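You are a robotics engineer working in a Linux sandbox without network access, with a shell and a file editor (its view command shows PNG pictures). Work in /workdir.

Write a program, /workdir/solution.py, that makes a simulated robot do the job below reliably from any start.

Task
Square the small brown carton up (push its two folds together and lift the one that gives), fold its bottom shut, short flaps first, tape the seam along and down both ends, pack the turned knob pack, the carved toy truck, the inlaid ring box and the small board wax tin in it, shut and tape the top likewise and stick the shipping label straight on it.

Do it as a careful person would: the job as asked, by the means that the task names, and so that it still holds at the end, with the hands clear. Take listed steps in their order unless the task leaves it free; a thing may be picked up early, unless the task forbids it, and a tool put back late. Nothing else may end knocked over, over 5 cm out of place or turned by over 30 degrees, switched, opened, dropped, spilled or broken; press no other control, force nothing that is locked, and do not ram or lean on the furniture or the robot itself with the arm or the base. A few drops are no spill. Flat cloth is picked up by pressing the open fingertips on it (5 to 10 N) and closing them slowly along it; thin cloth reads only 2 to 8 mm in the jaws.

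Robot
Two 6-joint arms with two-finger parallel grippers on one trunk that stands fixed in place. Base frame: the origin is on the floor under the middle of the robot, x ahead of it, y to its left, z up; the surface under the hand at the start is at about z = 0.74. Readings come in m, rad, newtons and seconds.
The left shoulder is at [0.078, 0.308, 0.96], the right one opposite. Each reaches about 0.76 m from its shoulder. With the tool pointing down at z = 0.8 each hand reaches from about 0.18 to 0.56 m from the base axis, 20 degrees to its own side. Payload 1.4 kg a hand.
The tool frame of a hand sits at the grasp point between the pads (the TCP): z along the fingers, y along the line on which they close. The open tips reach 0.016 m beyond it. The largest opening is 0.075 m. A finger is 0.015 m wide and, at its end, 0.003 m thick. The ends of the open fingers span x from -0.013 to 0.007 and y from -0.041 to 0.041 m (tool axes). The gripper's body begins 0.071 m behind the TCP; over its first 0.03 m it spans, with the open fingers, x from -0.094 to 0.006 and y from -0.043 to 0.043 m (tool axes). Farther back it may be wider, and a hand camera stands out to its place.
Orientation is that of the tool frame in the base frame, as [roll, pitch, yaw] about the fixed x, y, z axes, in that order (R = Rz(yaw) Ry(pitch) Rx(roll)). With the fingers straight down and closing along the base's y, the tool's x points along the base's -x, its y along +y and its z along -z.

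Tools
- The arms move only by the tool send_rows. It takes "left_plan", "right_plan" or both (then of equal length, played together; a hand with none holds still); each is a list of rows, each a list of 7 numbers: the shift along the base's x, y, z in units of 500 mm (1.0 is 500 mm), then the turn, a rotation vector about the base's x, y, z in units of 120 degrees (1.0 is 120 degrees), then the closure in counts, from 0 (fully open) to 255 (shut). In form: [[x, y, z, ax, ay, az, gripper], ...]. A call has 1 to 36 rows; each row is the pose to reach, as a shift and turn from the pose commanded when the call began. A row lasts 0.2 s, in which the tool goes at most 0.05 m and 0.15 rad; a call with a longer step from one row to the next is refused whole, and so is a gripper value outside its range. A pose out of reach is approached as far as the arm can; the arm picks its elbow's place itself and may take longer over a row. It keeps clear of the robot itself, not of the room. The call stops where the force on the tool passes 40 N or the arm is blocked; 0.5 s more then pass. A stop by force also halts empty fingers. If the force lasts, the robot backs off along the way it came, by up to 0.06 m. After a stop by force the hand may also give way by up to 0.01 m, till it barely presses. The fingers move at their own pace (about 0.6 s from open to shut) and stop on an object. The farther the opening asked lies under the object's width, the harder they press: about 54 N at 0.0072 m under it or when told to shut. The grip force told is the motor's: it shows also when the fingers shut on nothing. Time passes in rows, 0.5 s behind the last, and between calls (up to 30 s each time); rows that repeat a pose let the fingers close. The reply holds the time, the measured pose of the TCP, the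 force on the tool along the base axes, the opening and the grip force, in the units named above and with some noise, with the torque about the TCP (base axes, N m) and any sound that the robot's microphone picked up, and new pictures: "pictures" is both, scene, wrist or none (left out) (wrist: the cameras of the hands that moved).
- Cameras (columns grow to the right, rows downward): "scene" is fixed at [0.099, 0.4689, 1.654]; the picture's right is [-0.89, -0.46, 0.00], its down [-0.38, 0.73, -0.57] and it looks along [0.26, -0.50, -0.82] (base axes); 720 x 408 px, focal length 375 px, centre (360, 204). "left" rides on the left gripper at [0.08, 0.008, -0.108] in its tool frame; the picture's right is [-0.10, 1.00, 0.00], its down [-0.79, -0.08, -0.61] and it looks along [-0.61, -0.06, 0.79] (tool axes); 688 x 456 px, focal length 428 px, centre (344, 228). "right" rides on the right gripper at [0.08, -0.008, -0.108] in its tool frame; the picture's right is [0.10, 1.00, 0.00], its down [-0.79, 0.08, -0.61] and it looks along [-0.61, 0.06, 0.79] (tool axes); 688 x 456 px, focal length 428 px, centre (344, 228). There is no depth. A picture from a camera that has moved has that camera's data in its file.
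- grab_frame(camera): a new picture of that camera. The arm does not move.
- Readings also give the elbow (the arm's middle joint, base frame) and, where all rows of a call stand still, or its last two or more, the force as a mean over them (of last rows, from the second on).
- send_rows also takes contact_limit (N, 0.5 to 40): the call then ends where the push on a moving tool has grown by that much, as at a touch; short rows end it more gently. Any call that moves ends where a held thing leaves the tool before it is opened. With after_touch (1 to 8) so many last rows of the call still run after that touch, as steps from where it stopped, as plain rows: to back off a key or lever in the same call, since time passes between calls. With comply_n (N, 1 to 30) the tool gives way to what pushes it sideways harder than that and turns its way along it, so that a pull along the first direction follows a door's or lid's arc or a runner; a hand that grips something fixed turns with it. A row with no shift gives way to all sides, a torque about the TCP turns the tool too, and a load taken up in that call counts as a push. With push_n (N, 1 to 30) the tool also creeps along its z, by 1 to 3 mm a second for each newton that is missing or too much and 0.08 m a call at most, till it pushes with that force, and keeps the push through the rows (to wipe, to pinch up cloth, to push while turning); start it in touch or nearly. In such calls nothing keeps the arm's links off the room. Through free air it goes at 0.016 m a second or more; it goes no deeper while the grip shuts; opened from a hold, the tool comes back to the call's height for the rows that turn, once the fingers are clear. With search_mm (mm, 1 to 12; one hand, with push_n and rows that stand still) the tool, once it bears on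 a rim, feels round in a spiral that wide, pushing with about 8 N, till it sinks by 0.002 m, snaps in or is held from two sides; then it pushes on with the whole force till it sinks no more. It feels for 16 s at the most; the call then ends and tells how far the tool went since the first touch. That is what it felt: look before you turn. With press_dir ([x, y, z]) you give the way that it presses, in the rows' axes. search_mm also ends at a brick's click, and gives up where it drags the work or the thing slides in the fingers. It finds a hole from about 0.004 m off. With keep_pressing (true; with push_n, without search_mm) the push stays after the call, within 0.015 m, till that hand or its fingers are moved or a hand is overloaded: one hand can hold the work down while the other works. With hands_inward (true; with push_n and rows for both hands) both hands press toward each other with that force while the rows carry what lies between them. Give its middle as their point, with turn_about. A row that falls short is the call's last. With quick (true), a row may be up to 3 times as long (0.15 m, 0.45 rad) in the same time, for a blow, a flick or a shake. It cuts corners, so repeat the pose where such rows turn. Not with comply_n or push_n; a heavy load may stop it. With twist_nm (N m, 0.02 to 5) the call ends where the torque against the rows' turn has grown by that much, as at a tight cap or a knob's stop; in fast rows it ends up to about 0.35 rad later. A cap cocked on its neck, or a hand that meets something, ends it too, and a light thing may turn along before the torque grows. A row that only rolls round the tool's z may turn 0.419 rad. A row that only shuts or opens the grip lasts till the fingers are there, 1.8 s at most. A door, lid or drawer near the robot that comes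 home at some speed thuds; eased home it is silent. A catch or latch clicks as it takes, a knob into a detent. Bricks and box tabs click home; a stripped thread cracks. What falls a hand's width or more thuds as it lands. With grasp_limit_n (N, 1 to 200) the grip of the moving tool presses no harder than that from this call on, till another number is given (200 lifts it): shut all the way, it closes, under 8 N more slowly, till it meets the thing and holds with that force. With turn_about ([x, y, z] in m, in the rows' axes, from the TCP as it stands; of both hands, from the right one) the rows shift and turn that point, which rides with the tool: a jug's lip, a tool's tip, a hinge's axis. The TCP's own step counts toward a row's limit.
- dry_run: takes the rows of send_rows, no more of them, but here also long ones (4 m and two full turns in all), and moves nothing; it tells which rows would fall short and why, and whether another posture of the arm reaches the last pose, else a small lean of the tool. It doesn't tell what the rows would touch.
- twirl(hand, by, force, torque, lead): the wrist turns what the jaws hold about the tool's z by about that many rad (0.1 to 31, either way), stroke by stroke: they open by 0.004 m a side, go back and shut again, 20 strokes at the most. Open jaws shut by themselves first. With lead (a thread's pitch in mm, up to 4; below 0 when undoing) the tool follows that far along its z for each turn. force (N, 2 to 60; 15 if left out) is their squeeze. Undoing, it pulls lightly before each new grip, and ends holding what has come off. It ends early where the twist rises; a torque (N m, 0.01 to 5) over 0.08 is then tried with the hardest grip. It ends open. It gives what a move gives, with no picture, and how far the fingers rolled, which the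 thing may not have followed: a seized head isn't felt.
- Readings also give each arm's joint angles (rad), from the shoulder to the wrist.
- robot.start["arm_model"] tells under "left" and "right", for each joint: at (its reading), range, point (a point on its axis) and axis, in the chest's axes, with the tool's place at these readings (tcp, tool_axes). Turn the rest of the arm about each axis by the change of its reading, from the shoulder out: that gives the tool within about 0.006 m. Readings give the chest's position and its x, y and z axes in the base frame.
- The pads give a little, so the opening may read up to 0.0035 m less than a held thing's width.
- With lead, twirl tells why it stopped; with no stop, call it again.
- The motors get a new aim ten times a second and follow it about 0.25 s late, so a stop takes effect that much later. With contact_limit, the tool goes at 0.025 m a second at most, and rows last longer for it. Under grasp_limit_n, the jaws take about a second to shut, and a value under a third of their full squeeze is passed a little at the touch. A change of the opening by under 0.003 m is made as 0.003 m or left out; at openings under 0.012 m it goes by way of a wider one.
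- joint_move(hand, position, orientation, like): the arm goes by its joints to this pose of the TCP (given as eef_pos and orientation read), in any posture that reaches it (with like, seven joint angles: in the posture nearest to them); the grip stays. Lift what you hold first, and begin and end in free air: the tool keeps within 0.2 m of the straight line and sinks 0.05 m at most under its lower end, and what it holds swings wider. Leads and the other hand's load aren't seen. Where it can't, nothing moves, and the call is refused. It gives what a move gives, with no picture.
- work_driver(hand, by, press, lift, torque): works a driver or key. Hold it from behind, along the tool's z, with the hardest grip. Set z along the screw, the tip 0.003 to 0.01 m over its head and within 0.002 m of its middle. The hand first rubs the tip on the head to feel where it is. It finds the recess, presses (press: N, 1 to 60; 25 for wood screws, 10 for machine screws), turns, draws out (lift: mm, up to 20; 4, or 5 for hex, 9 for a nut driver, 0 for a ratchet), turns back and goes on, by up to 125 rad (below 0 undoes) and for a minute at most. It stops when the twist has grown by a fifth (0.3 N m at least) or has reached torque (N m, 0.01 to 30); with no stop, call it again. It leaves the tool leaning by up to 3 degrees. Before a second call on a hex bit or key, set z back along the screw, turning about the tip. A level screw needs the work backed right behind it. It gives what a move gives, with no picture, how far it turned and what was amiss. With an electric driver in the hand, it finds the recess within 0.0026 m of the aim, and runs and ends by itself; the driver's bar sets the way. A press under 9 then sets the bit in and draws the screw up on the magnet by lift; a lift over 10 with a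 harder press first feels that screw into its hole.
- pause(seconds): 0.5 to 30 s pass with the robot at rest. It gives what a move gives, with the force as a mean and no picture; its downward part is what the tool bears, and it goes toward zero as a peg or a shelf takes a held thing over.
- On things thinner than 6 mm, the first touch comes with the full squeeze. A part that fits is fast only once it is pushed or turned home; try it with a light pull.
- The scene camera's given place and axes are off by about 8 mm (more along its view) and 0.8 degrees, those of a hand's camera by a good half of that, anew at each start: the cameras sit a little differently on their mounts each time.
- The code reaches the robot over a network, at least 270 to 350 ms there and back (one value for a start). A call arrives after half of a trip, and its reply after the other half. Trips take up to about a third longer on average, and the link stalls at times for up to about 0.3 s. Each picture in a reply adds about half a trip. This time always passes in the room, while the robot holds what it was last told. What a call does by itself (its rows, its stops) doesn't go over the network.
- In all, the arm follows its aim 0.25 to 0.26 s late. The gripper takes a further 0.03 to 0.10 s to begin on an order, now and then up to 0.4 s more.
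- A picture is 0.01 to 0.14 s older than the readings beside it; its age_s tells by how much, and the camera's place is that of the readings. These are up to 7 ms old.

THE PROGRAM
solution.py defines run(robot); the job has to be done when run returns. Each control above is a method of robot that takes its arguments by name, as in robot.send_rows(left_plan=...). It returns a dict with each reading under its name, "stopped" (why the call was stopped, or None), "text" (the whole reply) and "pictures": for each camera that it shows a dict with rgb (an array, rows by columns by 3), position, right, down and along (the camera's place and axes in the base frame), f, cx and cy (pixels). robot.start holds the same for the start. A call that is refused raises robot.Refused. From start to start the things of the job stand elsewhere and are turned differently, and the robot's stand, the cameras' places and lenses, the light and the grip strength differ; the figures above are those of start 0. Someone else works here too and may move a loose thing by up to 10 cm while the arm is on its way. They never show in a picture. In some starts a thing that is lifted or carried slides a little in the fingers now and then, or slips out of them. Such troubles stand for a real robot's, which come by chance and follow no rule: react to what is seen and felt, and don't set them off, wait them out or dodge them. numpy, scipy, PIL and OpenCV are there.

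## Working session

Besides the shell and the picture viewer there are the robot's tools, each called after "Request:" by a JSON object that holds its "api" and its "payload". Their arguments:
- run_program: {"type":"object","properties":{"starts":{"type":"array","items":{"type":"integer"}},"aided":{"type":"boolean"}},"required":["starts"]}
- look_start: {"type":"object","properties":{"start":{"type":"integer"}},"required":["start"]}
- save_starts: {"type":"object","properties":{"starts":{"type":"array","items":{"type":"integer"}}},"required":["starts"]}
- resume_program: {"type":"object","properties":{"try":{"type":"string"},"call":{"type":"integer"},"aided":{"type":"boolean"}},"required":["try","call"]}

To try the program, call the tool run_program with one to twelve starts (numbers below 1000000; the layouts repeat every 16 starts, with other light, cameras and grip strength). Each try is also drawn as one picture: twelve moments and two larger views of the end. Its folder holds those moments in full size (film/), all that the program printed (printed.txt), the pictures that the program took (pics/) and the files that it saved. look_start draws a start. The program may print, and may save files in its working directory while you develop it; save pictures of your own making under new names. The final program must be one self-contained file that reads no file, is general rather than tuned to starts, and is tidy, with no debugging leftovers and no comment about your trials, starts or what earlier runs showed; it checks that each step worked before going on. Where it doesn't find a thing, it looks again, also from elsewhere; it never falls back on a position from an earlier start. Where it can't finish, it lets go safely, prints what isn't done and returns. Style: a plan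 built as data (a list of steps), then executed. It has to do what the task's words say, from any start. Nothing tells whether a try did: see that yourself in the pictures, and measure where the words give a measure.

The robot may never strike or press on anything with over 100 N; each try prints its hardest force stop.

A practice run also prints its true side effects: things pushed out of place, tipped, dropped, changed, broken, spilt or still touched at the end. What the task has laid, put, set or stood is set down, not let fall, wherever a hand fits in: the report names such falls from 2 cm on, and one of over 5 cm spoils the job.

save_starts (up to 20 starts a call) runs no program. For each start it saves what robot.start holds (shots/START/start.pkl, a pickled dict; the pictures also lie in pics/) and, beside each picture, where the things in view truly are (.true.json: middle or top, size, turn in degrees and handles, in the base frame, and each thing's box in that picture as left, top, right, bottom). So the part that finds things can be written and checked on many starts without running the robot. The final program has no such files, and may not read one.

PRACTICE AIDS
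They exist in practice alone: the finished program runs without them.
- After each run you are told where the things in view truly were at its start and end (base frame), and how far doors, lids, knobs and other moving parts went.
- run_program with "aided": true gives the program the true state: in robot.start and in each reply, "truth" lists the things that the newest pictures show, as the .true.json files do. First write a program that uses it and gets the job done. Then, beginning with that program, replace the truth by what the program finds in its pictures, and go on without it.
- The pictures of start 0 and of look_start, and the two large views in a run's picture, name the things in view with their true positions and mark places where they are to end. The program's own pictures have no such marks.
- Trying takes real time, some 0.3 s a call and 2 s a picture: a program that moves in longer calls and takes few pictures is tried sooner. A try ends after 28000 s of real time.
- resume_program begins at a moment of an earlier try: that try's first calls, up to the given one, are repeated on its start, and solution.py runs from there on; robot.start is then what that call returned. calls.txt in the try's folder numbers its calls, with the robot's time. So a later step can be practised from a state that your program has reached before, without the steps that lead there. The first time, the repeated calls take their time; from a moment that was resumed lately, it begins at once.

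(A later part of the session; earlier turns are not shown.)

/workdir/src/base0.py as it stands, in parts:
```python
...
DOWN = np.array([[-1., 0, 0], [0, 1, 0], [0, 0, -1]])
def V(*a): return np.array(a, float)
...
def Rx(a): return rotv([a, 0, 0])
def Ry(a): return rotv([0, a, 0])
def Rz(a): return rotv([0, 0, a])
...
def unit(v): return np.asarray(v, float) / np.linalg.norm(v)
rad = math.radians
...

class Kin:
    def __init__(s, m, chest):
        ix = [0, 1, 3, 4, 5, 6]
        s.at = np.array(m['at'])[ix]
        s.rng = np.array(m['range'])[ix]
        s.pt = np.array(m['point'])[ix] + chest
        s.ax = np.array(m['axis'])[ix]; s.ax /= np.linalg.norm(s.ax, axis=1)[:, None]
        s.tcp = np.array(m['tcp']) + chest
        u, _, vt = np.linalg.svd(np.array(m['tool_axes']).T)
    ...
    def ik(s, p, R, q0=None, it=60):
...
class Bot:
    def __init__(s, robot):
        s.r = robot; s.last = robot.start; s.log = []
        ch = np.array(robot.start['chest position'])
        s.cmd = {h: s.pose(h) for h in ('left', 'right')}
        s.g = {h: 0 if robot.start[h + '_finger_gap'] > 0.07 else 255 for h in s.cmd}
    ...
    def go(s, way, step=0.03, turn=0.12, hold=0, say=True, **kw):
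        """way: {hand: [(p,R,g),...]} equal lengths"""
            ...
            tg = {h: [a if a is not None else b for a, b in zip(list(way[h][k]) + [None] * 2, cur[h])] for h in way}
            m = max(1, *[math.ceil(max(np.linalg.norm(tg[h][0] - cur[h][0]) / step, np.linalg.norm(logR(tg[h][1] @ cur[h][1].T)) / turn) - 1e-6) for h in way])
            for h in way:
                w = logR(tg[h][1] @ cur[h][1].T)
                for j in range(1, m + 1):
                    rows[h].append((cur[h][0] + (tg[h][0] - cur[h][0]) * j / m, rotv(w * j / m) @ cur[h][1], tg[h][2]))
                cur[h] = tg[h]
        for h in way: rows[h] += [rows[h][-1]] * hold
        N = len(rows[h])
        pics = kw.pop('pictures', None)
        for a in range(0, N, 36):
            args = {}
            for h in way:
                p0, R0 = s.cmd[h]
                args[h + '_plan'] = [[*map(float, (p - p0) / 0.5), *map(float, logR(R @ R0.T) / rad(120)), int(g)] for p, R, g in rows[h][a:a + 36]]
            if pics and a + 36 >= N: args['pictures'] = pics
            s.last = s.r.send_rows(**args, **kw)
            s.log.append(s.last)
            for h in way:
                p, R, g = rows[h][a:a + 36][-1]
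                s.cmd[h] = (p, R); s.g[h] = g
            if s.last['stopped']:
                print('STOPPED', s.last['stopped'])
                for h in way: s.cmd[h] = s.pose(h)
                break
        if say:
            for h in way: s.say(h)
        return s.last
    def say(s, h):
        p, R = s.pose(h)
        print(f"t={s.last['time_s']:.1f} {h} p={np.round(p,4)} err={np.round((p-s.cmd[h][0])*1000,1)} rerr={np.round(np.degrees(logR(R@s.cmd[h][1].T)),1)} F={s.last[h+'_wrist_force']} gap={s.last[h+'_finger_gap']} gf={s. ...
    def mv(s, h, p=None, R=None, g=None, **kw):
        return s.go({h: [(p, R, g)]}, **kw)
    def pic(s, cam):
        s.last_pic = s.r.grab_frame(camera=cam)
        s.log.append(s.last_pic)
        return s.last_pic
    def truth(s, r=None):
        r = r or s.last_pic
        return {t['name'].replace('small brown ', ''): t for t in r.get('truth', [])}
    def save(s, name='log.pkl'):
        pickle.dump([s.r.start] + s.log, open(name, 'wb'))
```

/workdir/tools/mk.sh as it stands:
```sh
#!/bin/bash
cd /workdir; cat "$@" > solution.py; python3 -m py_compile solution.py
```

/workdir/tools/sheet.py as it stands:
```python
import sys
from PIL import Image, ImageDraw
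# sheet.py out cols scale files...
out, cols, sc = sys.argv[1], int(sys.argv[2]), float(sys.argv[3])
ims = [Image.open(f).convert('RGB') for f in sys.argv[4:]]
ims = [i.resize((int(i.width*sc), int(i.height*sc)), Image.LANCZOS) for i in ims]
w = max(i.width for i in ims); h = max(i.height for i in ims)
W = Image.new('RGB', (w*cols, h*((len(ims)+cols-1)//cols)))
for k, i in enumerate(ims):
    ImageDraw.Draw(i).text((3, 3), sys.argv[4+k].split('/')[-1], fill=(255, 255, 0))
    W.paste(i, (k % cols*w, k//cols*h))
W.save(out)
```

View /workdir/pics/a.png

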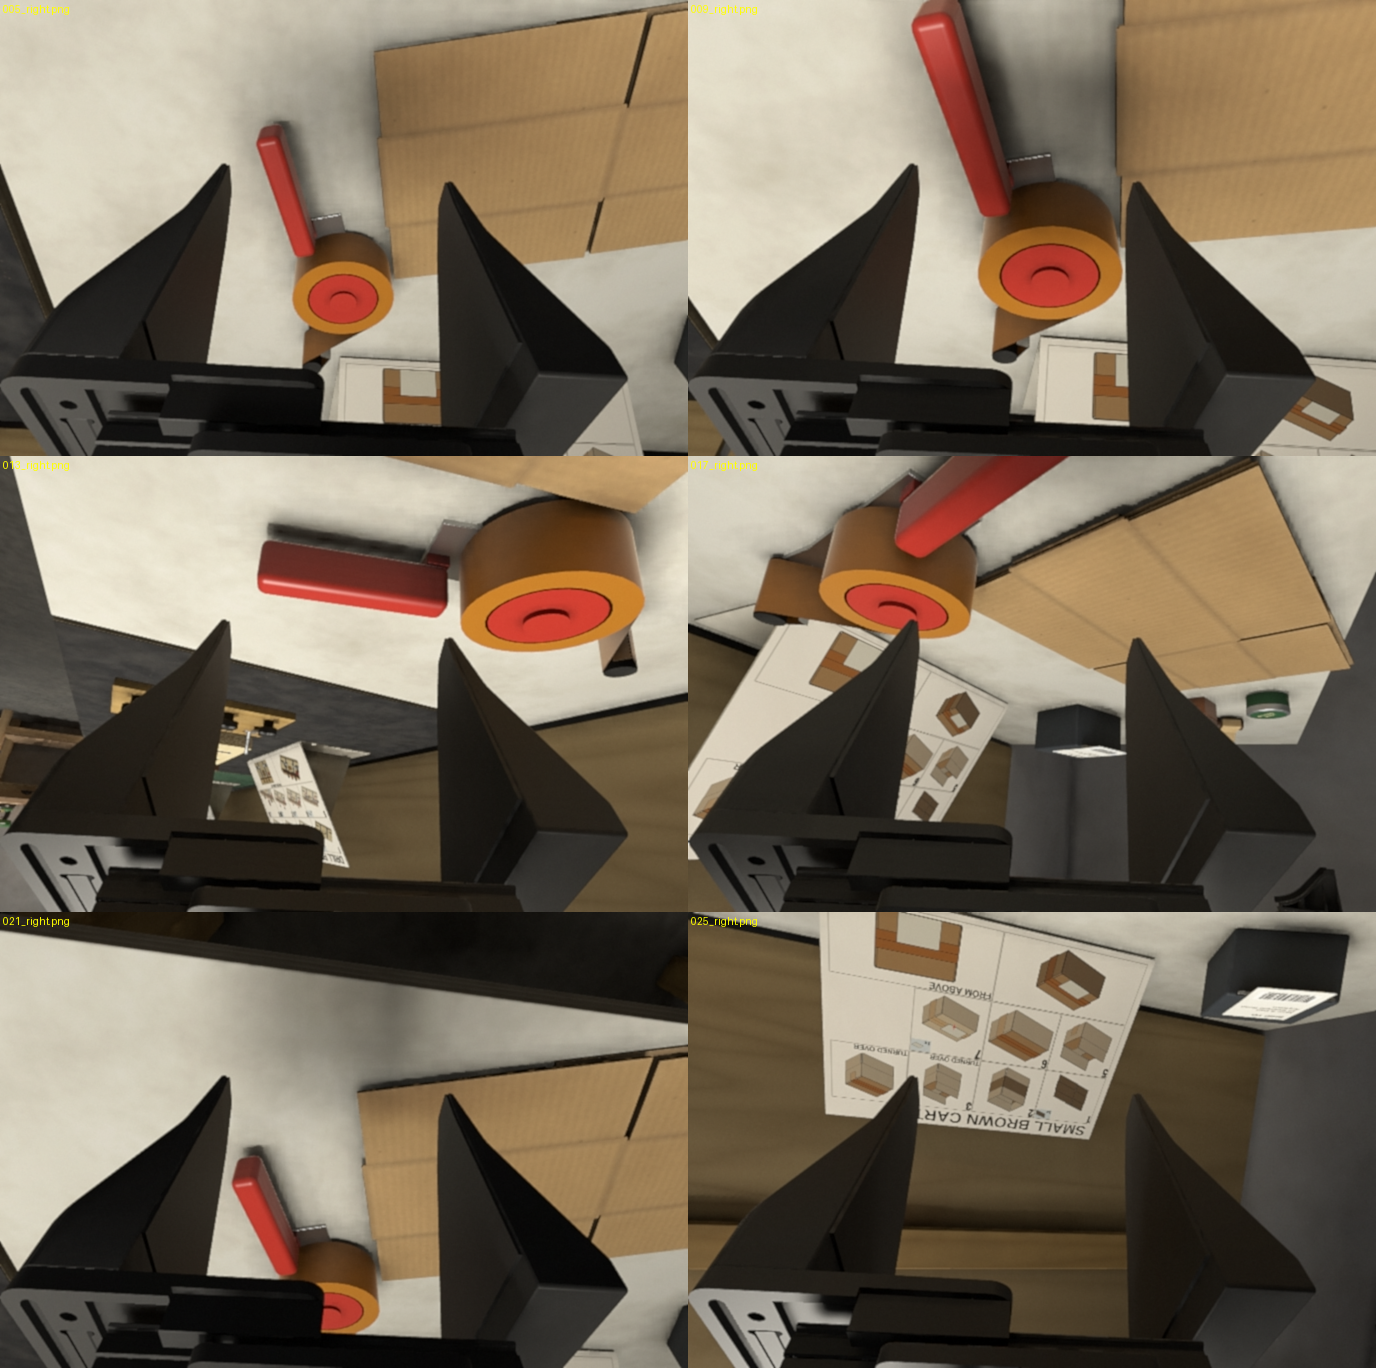

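```bash
cd /workdir; python3 -c "
from PIL import Image, ImageEnhance
import numpy as np
def g(im): return Image.fromarray((255*(np.array(im.convert('RGB'))/255.)**0.5).astype('uint8'))
a=g(Image.open('shots/10/pics/000_scene.png').crop((80,0,360,220))).resize((840,660),Image.LANCZOS)
b=g(Image.open('shots/4/pics/000_scene.png').crop((380,70,545,220))).resize((726,660),Image.LANCZOS)
W=Image.new('RGB',(1566,660)); W.paste(a,(0,0)); W.paste(b,(840,0)); W.save('pics/a.png')
"
cat > tools/pnp.py <<'EOF'
import numpy as np, pickle, json, sys
from scipy.spatial.transform import Rotation as Rot
from scipy.optimize import least_squares
def corners(t):
    s=np.array(t['size'])/2; R=Rot.from_euler('z',t['yaw'],degrees=True).as_matrix()
    return np.array([[a,b,c] for a in(-1,1) for b in(-1,1) for c in(-1,1)])*s@R.T+t['centre']
def fit(pic,things,shape):
    P=np.array(pic['position']);R=np.array([pic['right'],pic['down'],pic['along']]).T
    T=[t for t in things if 'box' in t and 'size' in t and 'centre' in t]
    def res(x):
        RR=Rot.from_rotvec(x[3:]).as_matrix()@R; o=[]
        for t in T:
            c=(corners(t)-P-x[:3])@RR; u=c[:,:2]/c[:,2:]*pic['f']+[pic['cx'],pic['cy']]
            b=np.r_[u.min(0),u.max(0)]
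            for k in range(4):
                if 1<t['box'][k]<shape[1-k%2]-1: o.append(b[k]-t['box'][k])
        return np.r_[o,x[:3]/0.02,x[3:]/0.2]
    r=least_squares(res,np.zeros(6),loss='soft_l1')
    return r.x,r.fun[:-6],res(np.zeros(6))[:-6]
if __name__=='__main__':
  for i in range(16):
    d=pickle.load(open(f'shots/{i}/start.pkl','rb'))
    for c in ['scene','left','right']:
        th=json.load(open(f'shots/{i}/pics/000_{c}.true.json'))['things']
        x,f,f0=fit(d['pictures'][c],th,d['pictures'][c]['rgb'].shape)
        if len(f)>=8: print(i,c,len(f),np.round(x[:3]*1000,1),np.round(np.degrees(x[3:]),1),'rms %.1f <- %.1f'%(np.sqrt(np.mean(f**2)),np.sqrt(np.mean(f0**2))))
EOF
python3 tools/pnp.py
```

```text
0 scene 24 [ 1.4  7.1 28.9] [-0.3  1.1 -0. ] rms 3.2 <- 4.3
0 left 13 [-39.5 -53.9  29.3] [ 6.8 -2.2  7.1] rms 8.7 <- 20.0
0 right 23 [-85. -12.  53.] [-3.5 -7.  -0.2] rms 24.7 <- 32.9
1 scene 27 [43.9 64.8 25.7] [-2.5  3.3 -0.6] rms 2.5 <- 6.4
1 left 9 [ 21.   71.2 -45.4] [-11.1   7.5   1.3] rms 21.5 <- 27.6
1 right 12 [-42.9 106.9  82.4] [-18.4  -0.4  -3.9] rms 27.1 <- 73.3
2 scene 20 [ 2.4  0.5 15.6] [0.6 0.3 0.2] rms 2.5 <- 3.8
2 left 11 [-56.5 -27.8 -13.6] [ 1.2 -8.5  5.2] rms 17.6 <- 30.6
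2 right 16 [-10.2   0.   29.5] [-0.2 -1.2 -2.5] rms 21.0 <- 31.5
3 scene 27 [ 1.6 24.2 40.6] [-0.7  0.5 -1.3] rms 4.8 <- 7.3
3 left 15 [-32.6  52.6   8.2] [-2.7 -2.5 -1.9] rms 53.9 <- 73.1
3 right 19 [-24.4  11.   12.1] [-1.6 -2.3 -2.7] rms 14.8 <- 18.1
4 scene 20 [ 8.4 -4.6 21.2] [1. 1. 0.] rms 1.9 <- 4.6
4 left 9 [-30.3   1.7  49.8] [ 3.  -1.2 -2.3] rms 9.5 <- 27.0
4 right 15 [ 1.  -6.4 18.3] [ 2.  -0.3 -0.6] rms 16.1 <- 26.6
5 scene 16 [-10.1 -14.6  34.8] [-0.2  0.3 -0.9] rms 11.5 <- 12.6
5 left 27 [17.7 28.1 16.7] [-4.   2.  -4.7] rms 41.2 <- 58.7
5 right 27 [-33.   19.9  57.8] [-4.1 -2.6  1.9] rms 17.2 <- 27.3
6 scene 24 [20.4 -1.8 25. ] [ 0.2  1.2 -0.9] rms 2.2 <- 2.7
6 left 10 [-40.9  21.5  91.1] [ 5.6  0.6 -2.3] rms 5.6 <- 15.6
6 right 26 [-1.3 27.1 68.3] [-7.5  1.9 -1.7] rms 16.9 <- 25.6
7 scene 20 [ 6.5  0.2 26.9] [-1.1 -0.2  0.8] rms 6.8 <- 7.1
7 left 11 [-15.  -24.2  25.8] [3.7 0.1 0.1] rms 8.5 <- 12.5
7 right 24 [ 31.   25.8 139. ] [-7.7  9.   2.2] rms 16.1 <- 24.5
8 scene 20 [-18.9   9.3  46.1] [-1.3  0.3 -0.7] rms 4.3 <- 6.5
8 left 24 [16.4 -9.4 24. ] [3.8 4.8 0.7] rms 6.0 <- 15.4
8 right 23 [-8.   4.1 13.8] [-2.3 -0.2  0.9] rms 31.5 <- 32.8
9 scene 24 [ 2.4  3.8 17.2] [-0.3 -0.4 -0.1] rms 1.9 <- 5.3
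9 left 26 [45.  96.  33.6] [-11.9  11.1  -6.6] rms 24.7 <- 53.7
9 right 23 [-52.5  11.5  23.7] [-7.  -5.   3.3] rms 38.8 <- 51.1
10 scene 23 [-29.4  25.8  29. ] [-3.1 -2.  -0.9] rms 19.6 <- 20.9
10 left 27 [  7.8 -15.6  11.1] [3.9 2.5 1.6] rms 13.6 <- 17.3
10 right 25 [-32.9 -13.5 -28.1] [-1.4 -6.5  5.9] rms 47.9 <- 56.9
11 scene 24 [ 1.3  5.2 35.1] [ 0.   0.8 -0.7] rms 1.3 <- 2.4
11 left 14 [  3.2  13.  104.1] [ 4.7  3.2 -1.1] rms 5.3 <- 16.5
11 right 18 [-20.7  14.1  11.2] [-1.3 -5.7 -4.8] rms 12.9 <- 40.7
12 scene 24 [-14.6  -3.4  42.5] [ 1.  -0.8 -0.7] rms 10.7 <- 10.3
12 left 18 [-27.5 -67.9  56.8] [10.9 -2.1  1.2] rms 10.0 <- 10.2
12 right 21 [-43.   44.1  10.7] [-5.9 -5.6 -2.3] rms 59.3 <- 64.4
13 scene 24 [32.  17.2 23.3] [-1.1  1.7 -0.4] rms 2.1 <- 3.2
13 left 10 [-20.6  10.   11.6] [ 4.3 -4.6  1.1] rms 15.6 <- 31.8
13 right 15 [ 21.3  58.8 124.5] [-13.9   7.5   0.1] rms 7.6 <- 23.0
14 scene 24 [ 1.3 25.1 24.2] [-1.6 -0.4 -0.7] rms 3.8 <- 7.4
14 left 22 [ 13.3 135.6   6.8] [-16.9   2.2  -9.2] rms 28.6 <- 46.0
14 right 16 [ -22.4 -135.5    4.7] [15.7  4.8 -4.5] rms 17.1 <- 32.9
15 scene 20 [ 0.3  0.6 42.6] [-0.3  1.3  0.1] rms 4.3 <- 6.6
15 left 27 [13.3 32.7 14.2] [-3.4  2.9 -4.3] rms 40.8 <- 53.2
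15 right 22 [-92.7   3.  118.7] [-11.6  -2.6  -4.4] rms 38.7 <- 60.0
```

View /workdir/pics/a.png

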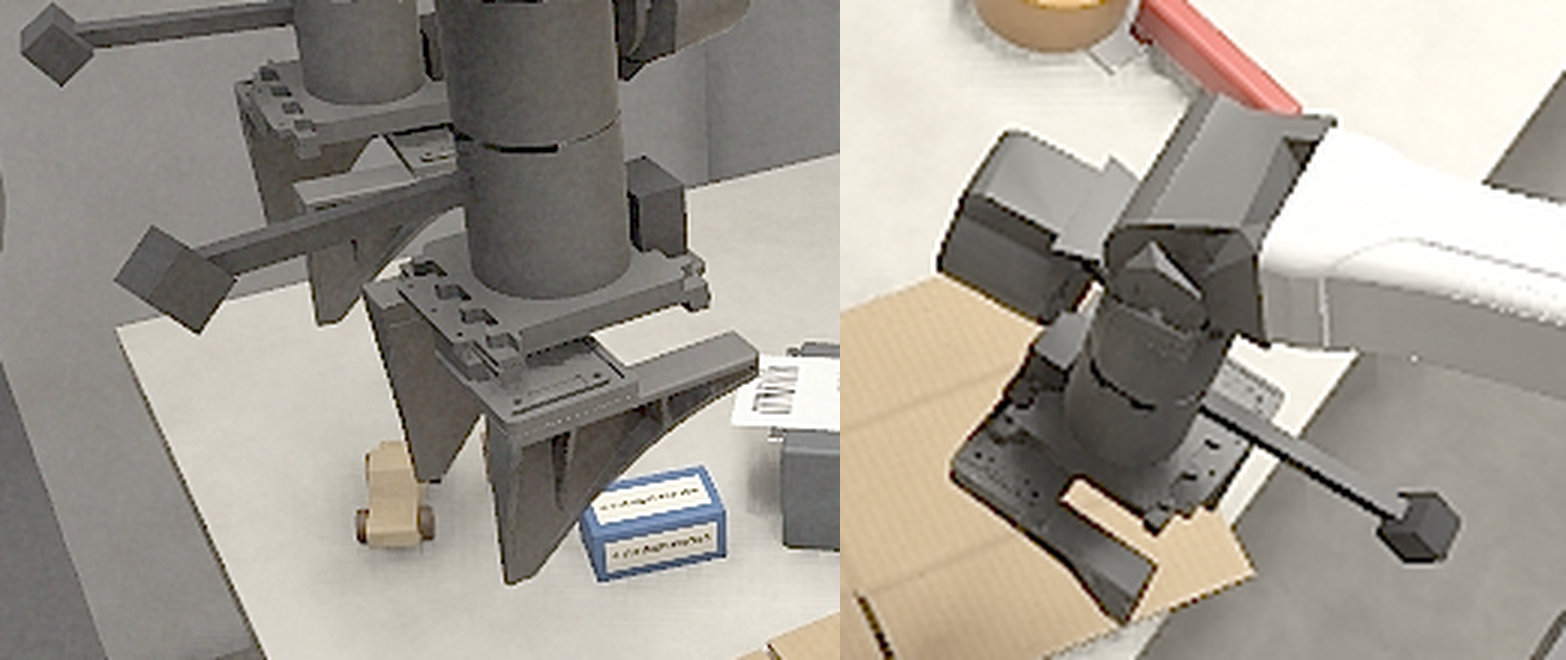

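```bash
cd /workdir; python3 - <<'EOF'
s=open('src/base0.py').read()
s=s.replace("""        s.cmd = {h""","""        s.kin = {h: Kin(ARM[h], V(0, 0, 0.96)) for h in ('left', 'right')}
        s.cmd = {h""")
s=s.replace("        N = len(rows[h])\n","""        N = len(rows[h])
        for h in way:
            q = s.q(h)
            for i, (p, R, g) in enumerate(rows[h]):
                q, e = s.kin[h].ik(p, R, q)
                if e > 0.002: raise Unreach(f'{h} row {i}/{N} p={np.round(p,3)} q={np.round(q,2)} e={e:.3f}')
""")
s=s.replace("""            if s.last['stopped']:
                print('STOPPED', s.last['stopped'])""","""            extra = [l for l in s.last['text'].split('\\n') if not l.startswith(('left_', 'right_', 'chest', 'time_s', 'left joints', 'right joints', 'pictures'))]
            if extra: print('  NOTE', extra)
            if s.last['stopped'] or 'out of reach' in s.last['text']:
                print('STOPPED', s.last['stopped'])""")
import pickle
m=pickle.load(open('shots/0/start.pkl','rb'))['arm_model']
s=s.replace("class Kin:","ARM = "+repr(m)+"""
class Unreach(Exception): pass
def tool(az=0, tilt=0, roll=0): return Rz(rad(az)) @ Ry(-rad(tilt)) @ DOWN @ Rz(rad(roll))
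class Kin:""")
s=s.replace("""print(f"t={s.last['time_s']:.1f} {h} p""","""print(f"#{len(s.log)} t={s.last['time_s']:.1f} {h[0]} p""")
open('src/base0.py','w').write(s)
EOF
cat > src/e2.py <<'EOF'
def run(robot):
    b = Bot(robot)
    rng = np.random.default_rng(1)
    b.go({'left': [(V(0.25, 0.42, 0.98), DOWN)], 'right': [(V(0.25, -0.45, 0.98), DOWN)]}, say=False)
    b.pic('scene'); T = b.truth()
    C = (V(*T['carton left wall']['centre']) * 0.15 + V(*T['carton back wall']['centre']) * 0.22) / 0.37
    for h, n, sg in (('right', 16, -1), ('left', 8, 1)):
        k = 0; tries = 0
        while k < n and tries < 3000:
            tries += 1
            az = rng.uniform(-100, 100); R = Rz(rad(az)) @ Rx(rad(rng.uniform(-25, 25))) @ tool(0, rng.uniform(-20, 35))
            d = R @ unit(V(-0.61, -0.06 * sg, 0.79) - 0.2 * V(-0.79, -0.08 * sg, -0.61))
            p = C - d * rng.uniform(0.3, 0.42) - R @ V(0.08, 0.008 * sg, -0.108)
            if p[2] < 0.88 or p[0] < 0.24 or p[0] > 0.5: continue
            try:
                b.mv(h, p, R, hold=2, pictures='wrist', say=False); k += 1
            except Unreach: pass
        b.mv(h, V(0.25, 0.44 * sg, 0.98), DOWN, say=False)
    b.save()
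EOF
tools/mk.sh src/base0.py src/e2.py
```

```text
(no output)
```

Request:
{"api": "run_program", "payload": {"starts": [9,15], "aided": true}}

```text
start 9: the program crashed; ended at 4 s after 2 calls; force stops 0; side effects: none; picture: runs/004_start9/film.png
truly, at the start (base frame, m): small brown carton middle [0.464, -0.133, 0.742], turned -95.0 degrees; turned knob pack middle [0.32, 0.332, 0.758], turned -18.0 degrees; small brown carton inside top [0.419, -0.129, 0.818], turned -95.0 degrees; carved toy truck middle [0.323, 0.158, 0.759], turned -51.0 degrees; inlaid ring box middle [0.426, 0.146, 0.759], turned -104.0 degrees; small board wax tin middle [0.573, 0.263, 0.755], turned -50.0 degrees; shipping label middle [0.575, 0.106, 0.815], turned -115.0 degrees; small brown carton left bottom flap middle [0.382, -0.091, 0.748], turned to 0.0 degrees (shut 90.0, open 0.0); small brown carton front bottom flap middle [0.375, -0.125, 0.742], turned to 0.0 degrees (shut 90.0, open 0.0); small brown carton left wall middle [0.467, -0.098, 0.748], turned to 2.0 degrees (shut 90.0, open 0.0); small brown carton back bottom flap middle [0.362, -0.274, 0.751], turned to 0.0 degrees (shut 90.0, open 0.0); small brown carton left top flap middle [0.552, -0.106, 0.748], turned to 0.0 degrees (shut 90.0, open 0.0); small brown carton back wall middle [0.45, -0.283, 0.751], turned to 178.0 degrees (shut 90.0, open 0.0); small brown carton front top flap middle [0.552, -0.141, 0.742], turned to 0.0 degrees (shut 90.0, open 0.0); label feeder middle [0.599, 0.095, 0.777], turned -115.0 degrees; small brown carton back top flap middle [0.538, -0.291, 0.751], turned to 0.0 degrees (shut 90.0, open 0.0)
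truly, at the end (base frame, m): small brown carton middle [0.464, -0.133, 0.742], turned -95.0 degrees; turned knob pack middle [0.32, 0.332, 0.758], turned -18.0 degrees; small brown carton inside top [0.419, -0.129, 0.818], turned -95.0 degrees; carved toy truck middle [0.323, 0.158, 0.759], turned -51.0 degrees; inlaid ring box middle [0.426, 0.146, 0.759], turned -104.0 degrees; small board wax tin middle [0.573, 0.263, 0.755], turned -50.0 degrees; shipping label middle [0.575, 0.106, 0.815], turned -115.0 degrees; small brown carton right bottom flap middle [0.362, -0.31, 0.744], turned to -0.0 degrees (shut 90.0, open 0.0); small brown carton back bottom flap middle [0.362, -0.274, 0.751], turned to 0.0 degrees (shut 90.0, open 0.0); red tape gun middle [0.476, -0.512, 0.769], turned 0.0 degrees; small brown carton right wall middle [0.447, -0.318, 0.744], turned to 2.0 degrees (shut 90.0, open 0.0); small brown carton back wall middle [0.45, -0.283, 0.751], turned to 178.0 degrees (shut 90.0, open 0.0); small brown carton right top flap middle [0.531, -0.325, 0.744], turned to -0.0 degrees (shut 90.0, open 0.0); small brown carton back top flap middle [0.538, -0.291, 0.751], turned to 0.0 degrees (shut 90.0, open 0.0); small brown carton front bottom flap middle [0.375, -0.125, 0.742], turned to 0.0 degrees (shut 90.0, open 0.0); small brown carton left bottom flap middle [0.382, -0.091, 0.748], turned to 0.0 degrees (shut 90.0, open 0.0)
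truly, parts that move: small brown carton left bottom flap turns from 90 (shut) to 0 (open) degrees: 0 at the start, 0 to 0 on the way, 0 at the end; small brown carton front bottom flap turns from 90 (shut) to 0 (open) degrees: 0 at the start, 0 to 0 on the way, 0 at the end; small brown carton left wall turns from 90 (shut) to 0 (open) degrees: 2 at the start, 2 to 2 on the way, 2 at the end; small brown carton back bottom flap turns from 90 (shut) to 0 (open) degrees: 0 at the start, 0 to 0 on the way, 0 at the end; small brown carton left top flap turns from 90 (shut) to 0 (open) degrees: 0 at the start, 0 to 0 on the way, 0 at the end; small brown carton back wall turns from 90 (shut) to 0 (open) degrees: 178 at the start, 178 to 178 on the way, 178 at the end; small brown carton front top flap turns from 90 (shut) to 0 (open) degrees: 0 at the start, 0 to 0 on the way, 0 at the end; small brown carton back top flap turns from 90 (shut) to 0 (open) degrees: 0 at the start, 0 to 0 on the way, 0 at the end
Traceback (most recent call last):
  File "solution.py", line 128, in run
    C = (V(*T['carton left wall']['centre']) * 0.15 + V(*T['carton back wall']['centre']) * 0.22) / 0.37
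            ~^^^^^^^^^^^^^^^^^^^^
KeyError: 'carton left wall'

start 15: the program crashed; ended at 4 s after 2 calls; force stops 0; side effects: none; picture: runs/004_start15/film.png
truly, at the start (base frame, m): small brown carton middle [0.437, -0.09, 0.742], turned -100.0 degrees; turned knob pack middle [0.485, 0.249, 0.758], turned -161.0 degrees; small brown carton inside top [0.393, -0.082, 0.818], turned -100.0 degrees; carved toy truck middle [0.359, 0.179, 0.759], turned 120.0 degrees; inlaid ring box middle [0.45, 0.106, 0.759], turned -100.0 degrees; small board wax tin middle [0.312, 0.304, 0.755], turned 66.0 degrees; shipping label middle [0.597, 0.139, 0.815], turned -103.0 degrees; small brown carton front bottom flap middle [0.35, -0.075, 0.742], turned to 0.0 degrees (shut 90.0, open 0.0); small brown carton left bottom flap middle [0.359, -0.041, 0.748], turned to 0.0 degrees (shut 90.0, open 0.0); small brown carton back bottom flap middle [0.324, -0.222, 0.751], turned to 0.0 degrees (shut 90.0, open 0.0); small brown carton left wall middle [0.443, -0.055, 0.748], turned to 2.0 degrees (shut 90.0, open 0.0); small brown carton back wall middle [0.412, -0.237, 0.751], turned to 178.0 degrees (shut 90.0, open 0.0); small brown carton front top flap middle [0.525, -0.105, 0.742], turned to 0.0 degrees (shut 90.0, open 0.0); small brown carton left top flap middle [0.527, -0.07, 0.748], turned to 0.0 degrees (shut 90.0, open 0.0); small brown carton back top flap middle [0.499, -0.253, 0.751], turned to 0.0 degrees (shut 90.0, open 0.0); label feeder middle [0.622, 0.133, 0.777], turned -103.0 degrees
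truly, at the end (base frame, m): small brown carton middle [0.437, -0.09, 0.742], turned -100.0 degrees; turned knob pack middle [0.485, 0.249, 0.758], turned -161.0 degrees; small brown carton inside top [0.393, -0.082, 0.818], turned -100.0 degrees; carved toy truck middle [0.359, 0.179, 0.759], turned 120.0 degrees; inlaid ring box middle [0.45, 0.106, 0.759], turned -100.0 degrees; small board wax tin middle [0.312, 0.304, 0.755], turned 66.0 degrees; shipping label middle [0.597, 0.139, 0.815], turned -103.0 degrees; small brown carton right bottom flap middle [0.322, -0.258, 0.744], turned to -0.0 degrees (shut 90.0, open 0.0); small brown carton back bottom flap middle [0.324, -0.222, 0.751], turned to 0.0 degrees (shut 90.0, open 0.0); small brown carton right wall middle [0.406, -0.272, 0.744], turned to 2.0 degrees (shut 90.0, open 0.0); small brown carton back wall middle [0.412, -0.237, 0.751], turned to 178.0 degrees (shut 90.0, open 0.0); red tape gun middle [0.511, -0.475, 0.769], turned -22.0 degrees; small brown carton right top flap middle [0.489, -0.287, 0.744], turned to -0.0 degrees (shut 90.0, open 0.0); small brown carton back top flap middle [0.499, -0.253, 0.751], turned to 0.0 degrees (shut 90.0, open 0.0); small brown carton front bottom flap middle [0.35, -0.075, 0.742], turned to 0.0 degrees (shut 90.0, open 0.0)
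truly, parts that move: small brown carton front bottom flap turns from 90 (shut) to 0 (open) degrees: 0 at the start, 0 to 0 on the way, 0 at the end; small brown carton left bottom flap turns from 90 (shut) to 0 (open) degrees: 0 at the start, 0 to 0 on the way, 0 at the end; small brown carton back bottom flap turns from 90 (shut) to 0 (open) degrees: 0 at the start, 0 to 0 on the way, 0 at the end; small brown carton left wall turns from 90 (shut) to 0 (open) degrees: 2 at the start, 2 to 2 on the way, 2 at the end; small brown carton back wall turns from 90 (shut) to 0 (open) degrees: 178 at the start, 178 to 178 on the way, 178 at the end; small brown carton front top flap turns from 90 (shut) to 0 (open) degrees: 0 at the start, 0 to 0 on the way, 0 at the end; small brown carton left top flap turns from 90 (shut) to 0 (open) degrees: 0 at the start, 0 to 0 on the way, 0 at the end; small brown carton back top flap turns from 90 (shut) to 0 (open) degrees: 0 at the start, 0 to 0 on the way, 0 at the end
Traceback (most recent call last):
  File "solution.py", line 128, in run
    C = (V(*T['carton left wall']['centre']) * 0.15 + V(*T['carton back wall']['centre']) * 0.22) / 0.37
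            ~^^^^^^^^^^^^^^^^^^^^
KeyError: 'carton left wall'
```

```bash
cd /workdir; python3 - <<'EOF'
s=open('src/e2.py').read()
s=s.replace("""    C = (V(*T['carton left wall']['centre']) * 0.15 + V(*T['carton back wall']['centre']) * 0.22) / 0.37
""","""    t = T['carton inside']; C = V(*t['top'][:2], 0.75) + Rz(rad(t['yaw'])) @ V(0.075, 0.045, 0)
""")
open('src/e2.py','w').write(s)
EOF
tools/mk.sh src/base0.py src/e2.py
```

```text
(no output)
```

Request:
{"api": "run_program", "payload": {"starts": [9,15], "aided": true}}

```text
start 9: the program ran to its end; ended at 98 s after 28 calls; force stops 0; side effects: none; picture: runs/005_start9/film.png
truly, at the start (base frame, m): small brown carton middle [0.464, -0.133, 0.742], turned -95.0 degrees; turned knob pack middle [0.32, 0.332, 0.758], turned -18.0 degrees; small brown carton inside top [0.419, -0.129, 0.818], turned -95.0 degrees; carved toy truck middle [0.323, 0.158, 0.759], turned -51.0 degrees; inlaid ring box middle [0.426, 0.146, 0.759], turned -104.0 degrees; small board wax tin middle [0.573, 0.263, 0.755], turned -50.0 degrees; shipping label middle [0.575, 0.106, 0.815], turned -115.0 degrees; small brown carton left bottom flap middle [0.382, -0.091, 0.748], turned to 0.0 degrees (shut 90.0, open 0.0); small brown carton front bottom flap middle [0.375, -0.125, 0.742], turned to 0.0 degrees (shut 90.0, open 0.0); small brown carton left wall middle [0.467, -0.098, 0.748], turned to 2.0 degrees (shut 90.0, open 0.0); small brown carton back bottom flap middle [0.362, -0.274, 0.751], turned to 0.0 degrees (shut 90.0, open 0.0); small brown carton left top flap middle [0.552, -0.106, 0.748], turned to 0.0 degrees (shut 90.0, open 0.0); small brown carton back wall middle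 [0.45, -0.283, 0.751], turned to 178.0 degrees (shut 90.0, open 0.0); small brown carton front top flap middle [0.552, -0.141, 0.742], turned to 0.0 degrees (shut 90.0, open 0.0); label feeder middle [0.599, 0.095, 0.777], turned -115.0 degrees; small brown carton back top flap middle [0.538, -0.291, 0.751], turned to 0.0 degrees (shut 90.0, open 0.0)
truly, at the end (base frame, m): small brown carton middle [0.464, -0.133, 0.742], turned -95.0 degrees; turned knob pack middle [0.32, 0.332, 0.758], turned -18.0 degrees; small brown carton inside top [0.419, -0.129, 0.818], turned -95.0 degrees; carved toy truck middle [0.323, 0.158, 0.759], turned -51.0 degrees; inlaid ring box middle [0.426, 0.146, 0.759], turned -104.0 degrees; small board wax tin middle [0.573, 0.263, 0.755], turned -50.0 degrees; shipping label middle [0.575, 0.106, 0.815], turned -115.0 degrees; small brown carton right bottom flap middle [0.362, -0.31, 0.744], turned to -0.0 degrees (shut 90.0, open 0.0); small brown carton back bottom flap middle [0.362, -0.274, 0.751], turned to 0.0 degrees (shut 90.0, open 0.0); small brown carton right wall middle [0.447, -0.318, 0.744], turned to 2.0 degrees (shut 90.0, open 0.0); red tape gun middle [0.476, -0.512, 0.769], turned 0.0 degrees; small brown carton back wall middle [0.45, -0.283, 0.751], turned to 178.0 degrees (shut 90.0, open 0.0); small brown carton right top flap middle [0.531, -0.325, 0.744], turned to -0.0 degrees (shut 90.0, open 0.0); small brown carton back top flap middle [0.538, -0.291, 0.751], turned to 0.0 degrees (shut 90.0, open 0.0); small brown carton front bottom flap middle [0.375, -0.125, 0.742], turned to 0.0 degrees (shut 90.0, open 0.0); small brown carton left bottom flap middle [0.382, -0.091, 0.748], turned to 0.0 degrees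 (shut 90.0, open 0.0)
truly, parts that move: small brown carton left bottom flap turns from 90 (shut) to 0 (open) degrees: 0 at the start, 0 to 0 on the way, 0 at the end; small brown carton front bottom flap turns from 90 (shut) to 0 (open) degrees: 0 at the start, 0 to 0 on the way, 0 at the end; small brown carton left wall turns from 90 (shut) to 0 (open) degrees: 2 at the start, 2 to 2 on the way, 2 at the end; small brown carton back bottom flap turns from 90 (shut) to 0 (open) degrees: 0 at the start, 0 to 0 on the way, 0 at the end; small brown carton left top flap turns from 90 (shut) to 0 (open) degrees: 0 at the start, 0 to 0 on the way, 0 at the end; small brown carton back wall turns from 90 (shut) to 0 (open) degrees: 178 at the start, 178 to 178 on the way, 178 at the end; small brown carton front top flap turns from 90 (shut) to 0 (open) degrees: 0 at the start, 0 to 0 on the way, 0 at the end; small brown carton back top flap turns from 90 (shut) to 0 (open) degrees: 0 at the start, 0 to 0 on the way, 0 at the end

start 15: the program ran to its end; ended at 94 s after 28 calls; force stops 0; side effects: none; picture: runs/005_start15/film.png
truly, at the start (base frame, m): small brown carton middle [0.437, -0.09, 0.742], turned -100.0 degrees; turned knob pack middle [0.485, 0.249, 0.758], turned -161.0 degrees; small brown carton inside top [0.393, -0.082, 0.818], turned -100.0 degrees; carved toy truck middle [0.359, 0.179, 0.759], turned 120.0 degrees; inlaid ring box middle [0.45, 0.106, 0.759], turned -100.0 degrees; small board wax tin middle [0.312, 0.304, 0.755], turned 66.0 degrees; shipping label middle [0.597, 0.139, 0.815], turned -103.0 degrees; small brown carton front bottom flap middle [0.35, -0.075, 0.742], turned to 0.0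 degrees (shut 90.0, open 0.0); small brown carton left bottom flap middle [0.359, -0.041, 0.748], turned to 0.0 degrees (shut 90.0, open 0.0); small brown carton back bottom flap middle [0.324, -0.222, 0.751], turned to 0.0 degrees (shut 90.0, open 0.0); small brown carton left wall middle [0.443, -0.055, 0.748], turned to 2.0 degrees (shut 90.0, open 0.0); small brown carton back wall middle [0.412, -0.237, 0.751], turned to 178.0 degrees (shut 90.0, open 0.0); small brown carton front top flap middle [0.525, -0.105, 0.742], turned to 0.0 degrees (shut 90.0, open 0.0); small brown carton left top flap middle [0.527, -0.07, 0.748], turned to 0.0 degrees (shut 90.0, open 0.0); small brown carton back top flap middle [0.499, -0.253, 0.751], turned to 0.0 degrees (shut 90.0, open 0.0); label feeder middle [0.622, 0.133, 0.777], turned -103.0 degrees
truly, at the end (base frame, m): small brown carton middle [0.437, -0.09, 0.742], turned -100.0 degrees; turned knob pack middle [0.485, 0.249, 0.758], turned -161.0 degrees; small brown carton inside top [0.393, -0.082, 0.818], turned -100.0 degrees; carved toy truck middle [0.359, 0.179, 0.759], turned 120.0 degrees; inlaid ring box middle [0.45, 0.106, 0.759], turned -100.0 degrees; small board wax tin middle [0.312, 0.304, 0.755], turned 66.0 degrees; shipping label middle [0.597, 0.139, 0.815], turned -103.0 degrees; small brown carton right bottom flap middle [0.322, -0.258, 0.744], turned to -0.0 degrees (shut 90.0, open 0.0); small brown carton back bottom flap middle [0.324, -0.222, 0.751], turned to 0.0 degrees (shut 90.0, open 0.0); small brown carton right wall middle [0.406, -0.272, 0.744], turned to 2.0 degrees (shut 90.0, open 0.0); small brown carton back wall middle [0.412, -0.237, 0.751], turned to 178.0 degrees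 (shut 90.0, open 0.0); red tape gun middle [0.511, -0.475, 0.769], turned -22.0 degrees; small brown carton right top flap middle [0.489, -0.287, 0.744], turned to -0.0 degrees (shut 90.0, open 0.0); small brown carton back top flap middle [0.499, -0.253, 0.751], turned to 0.0 degrees (shut 90.0, open 0.0); small brown carton front bottom flap middle [0.35, -0.075, 0.742], turned to 0.0 degrees (shut 90.0, open 0.0)
truly, parts that move: small brown carton front bottom flap turns from 90 (shut) to 0 (open) degrees: 0 at the start, 0 to 0 on the way, 0 at the end; small brown carton left bottom flap turns from 90 (shut) to 0 (open) degrees: 0 at the start, 0 to 0 on the way, 0 at the end; small brown carton back bottom flap turns from 90 (shut) to 0 (open) degrees: 0 at the start, 0 to 0 on the way, 0 at the end; small brown carton left wall turns from 90 (shut) to 0 (open) degrees: 2 at the start, 2 to 2 on the way, 2 at the end; small brown carton back wall turns from 90 (shut) to 0 (open) degrees: 178 at the start, 178 to 178 on the way, 178 at the end; small brown carton front top flap turns from 90 (shut) to 0 (open) degrees: 0 at the start, 0 to 0 on the way, 0 at the end; small brown carton left top flap turns from 90 (shut) to 0 (open) degrees: 0 at the start, 0 to 0 on the way, 0 at the end; small brown carton back top flap turns from 90 (shut) to 0 (open) degrees: 0 at the start, 0 to 0 on the way, 0 at the end
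```

```bash
cd /workdir; cd runs/005_start9/pics; python3 ../../../tools/sheet.py ../../../pics/a.png 6 0.36 $(ls *_right.png *_left.png | grep -v 000_)
```

```text
(no output)
```

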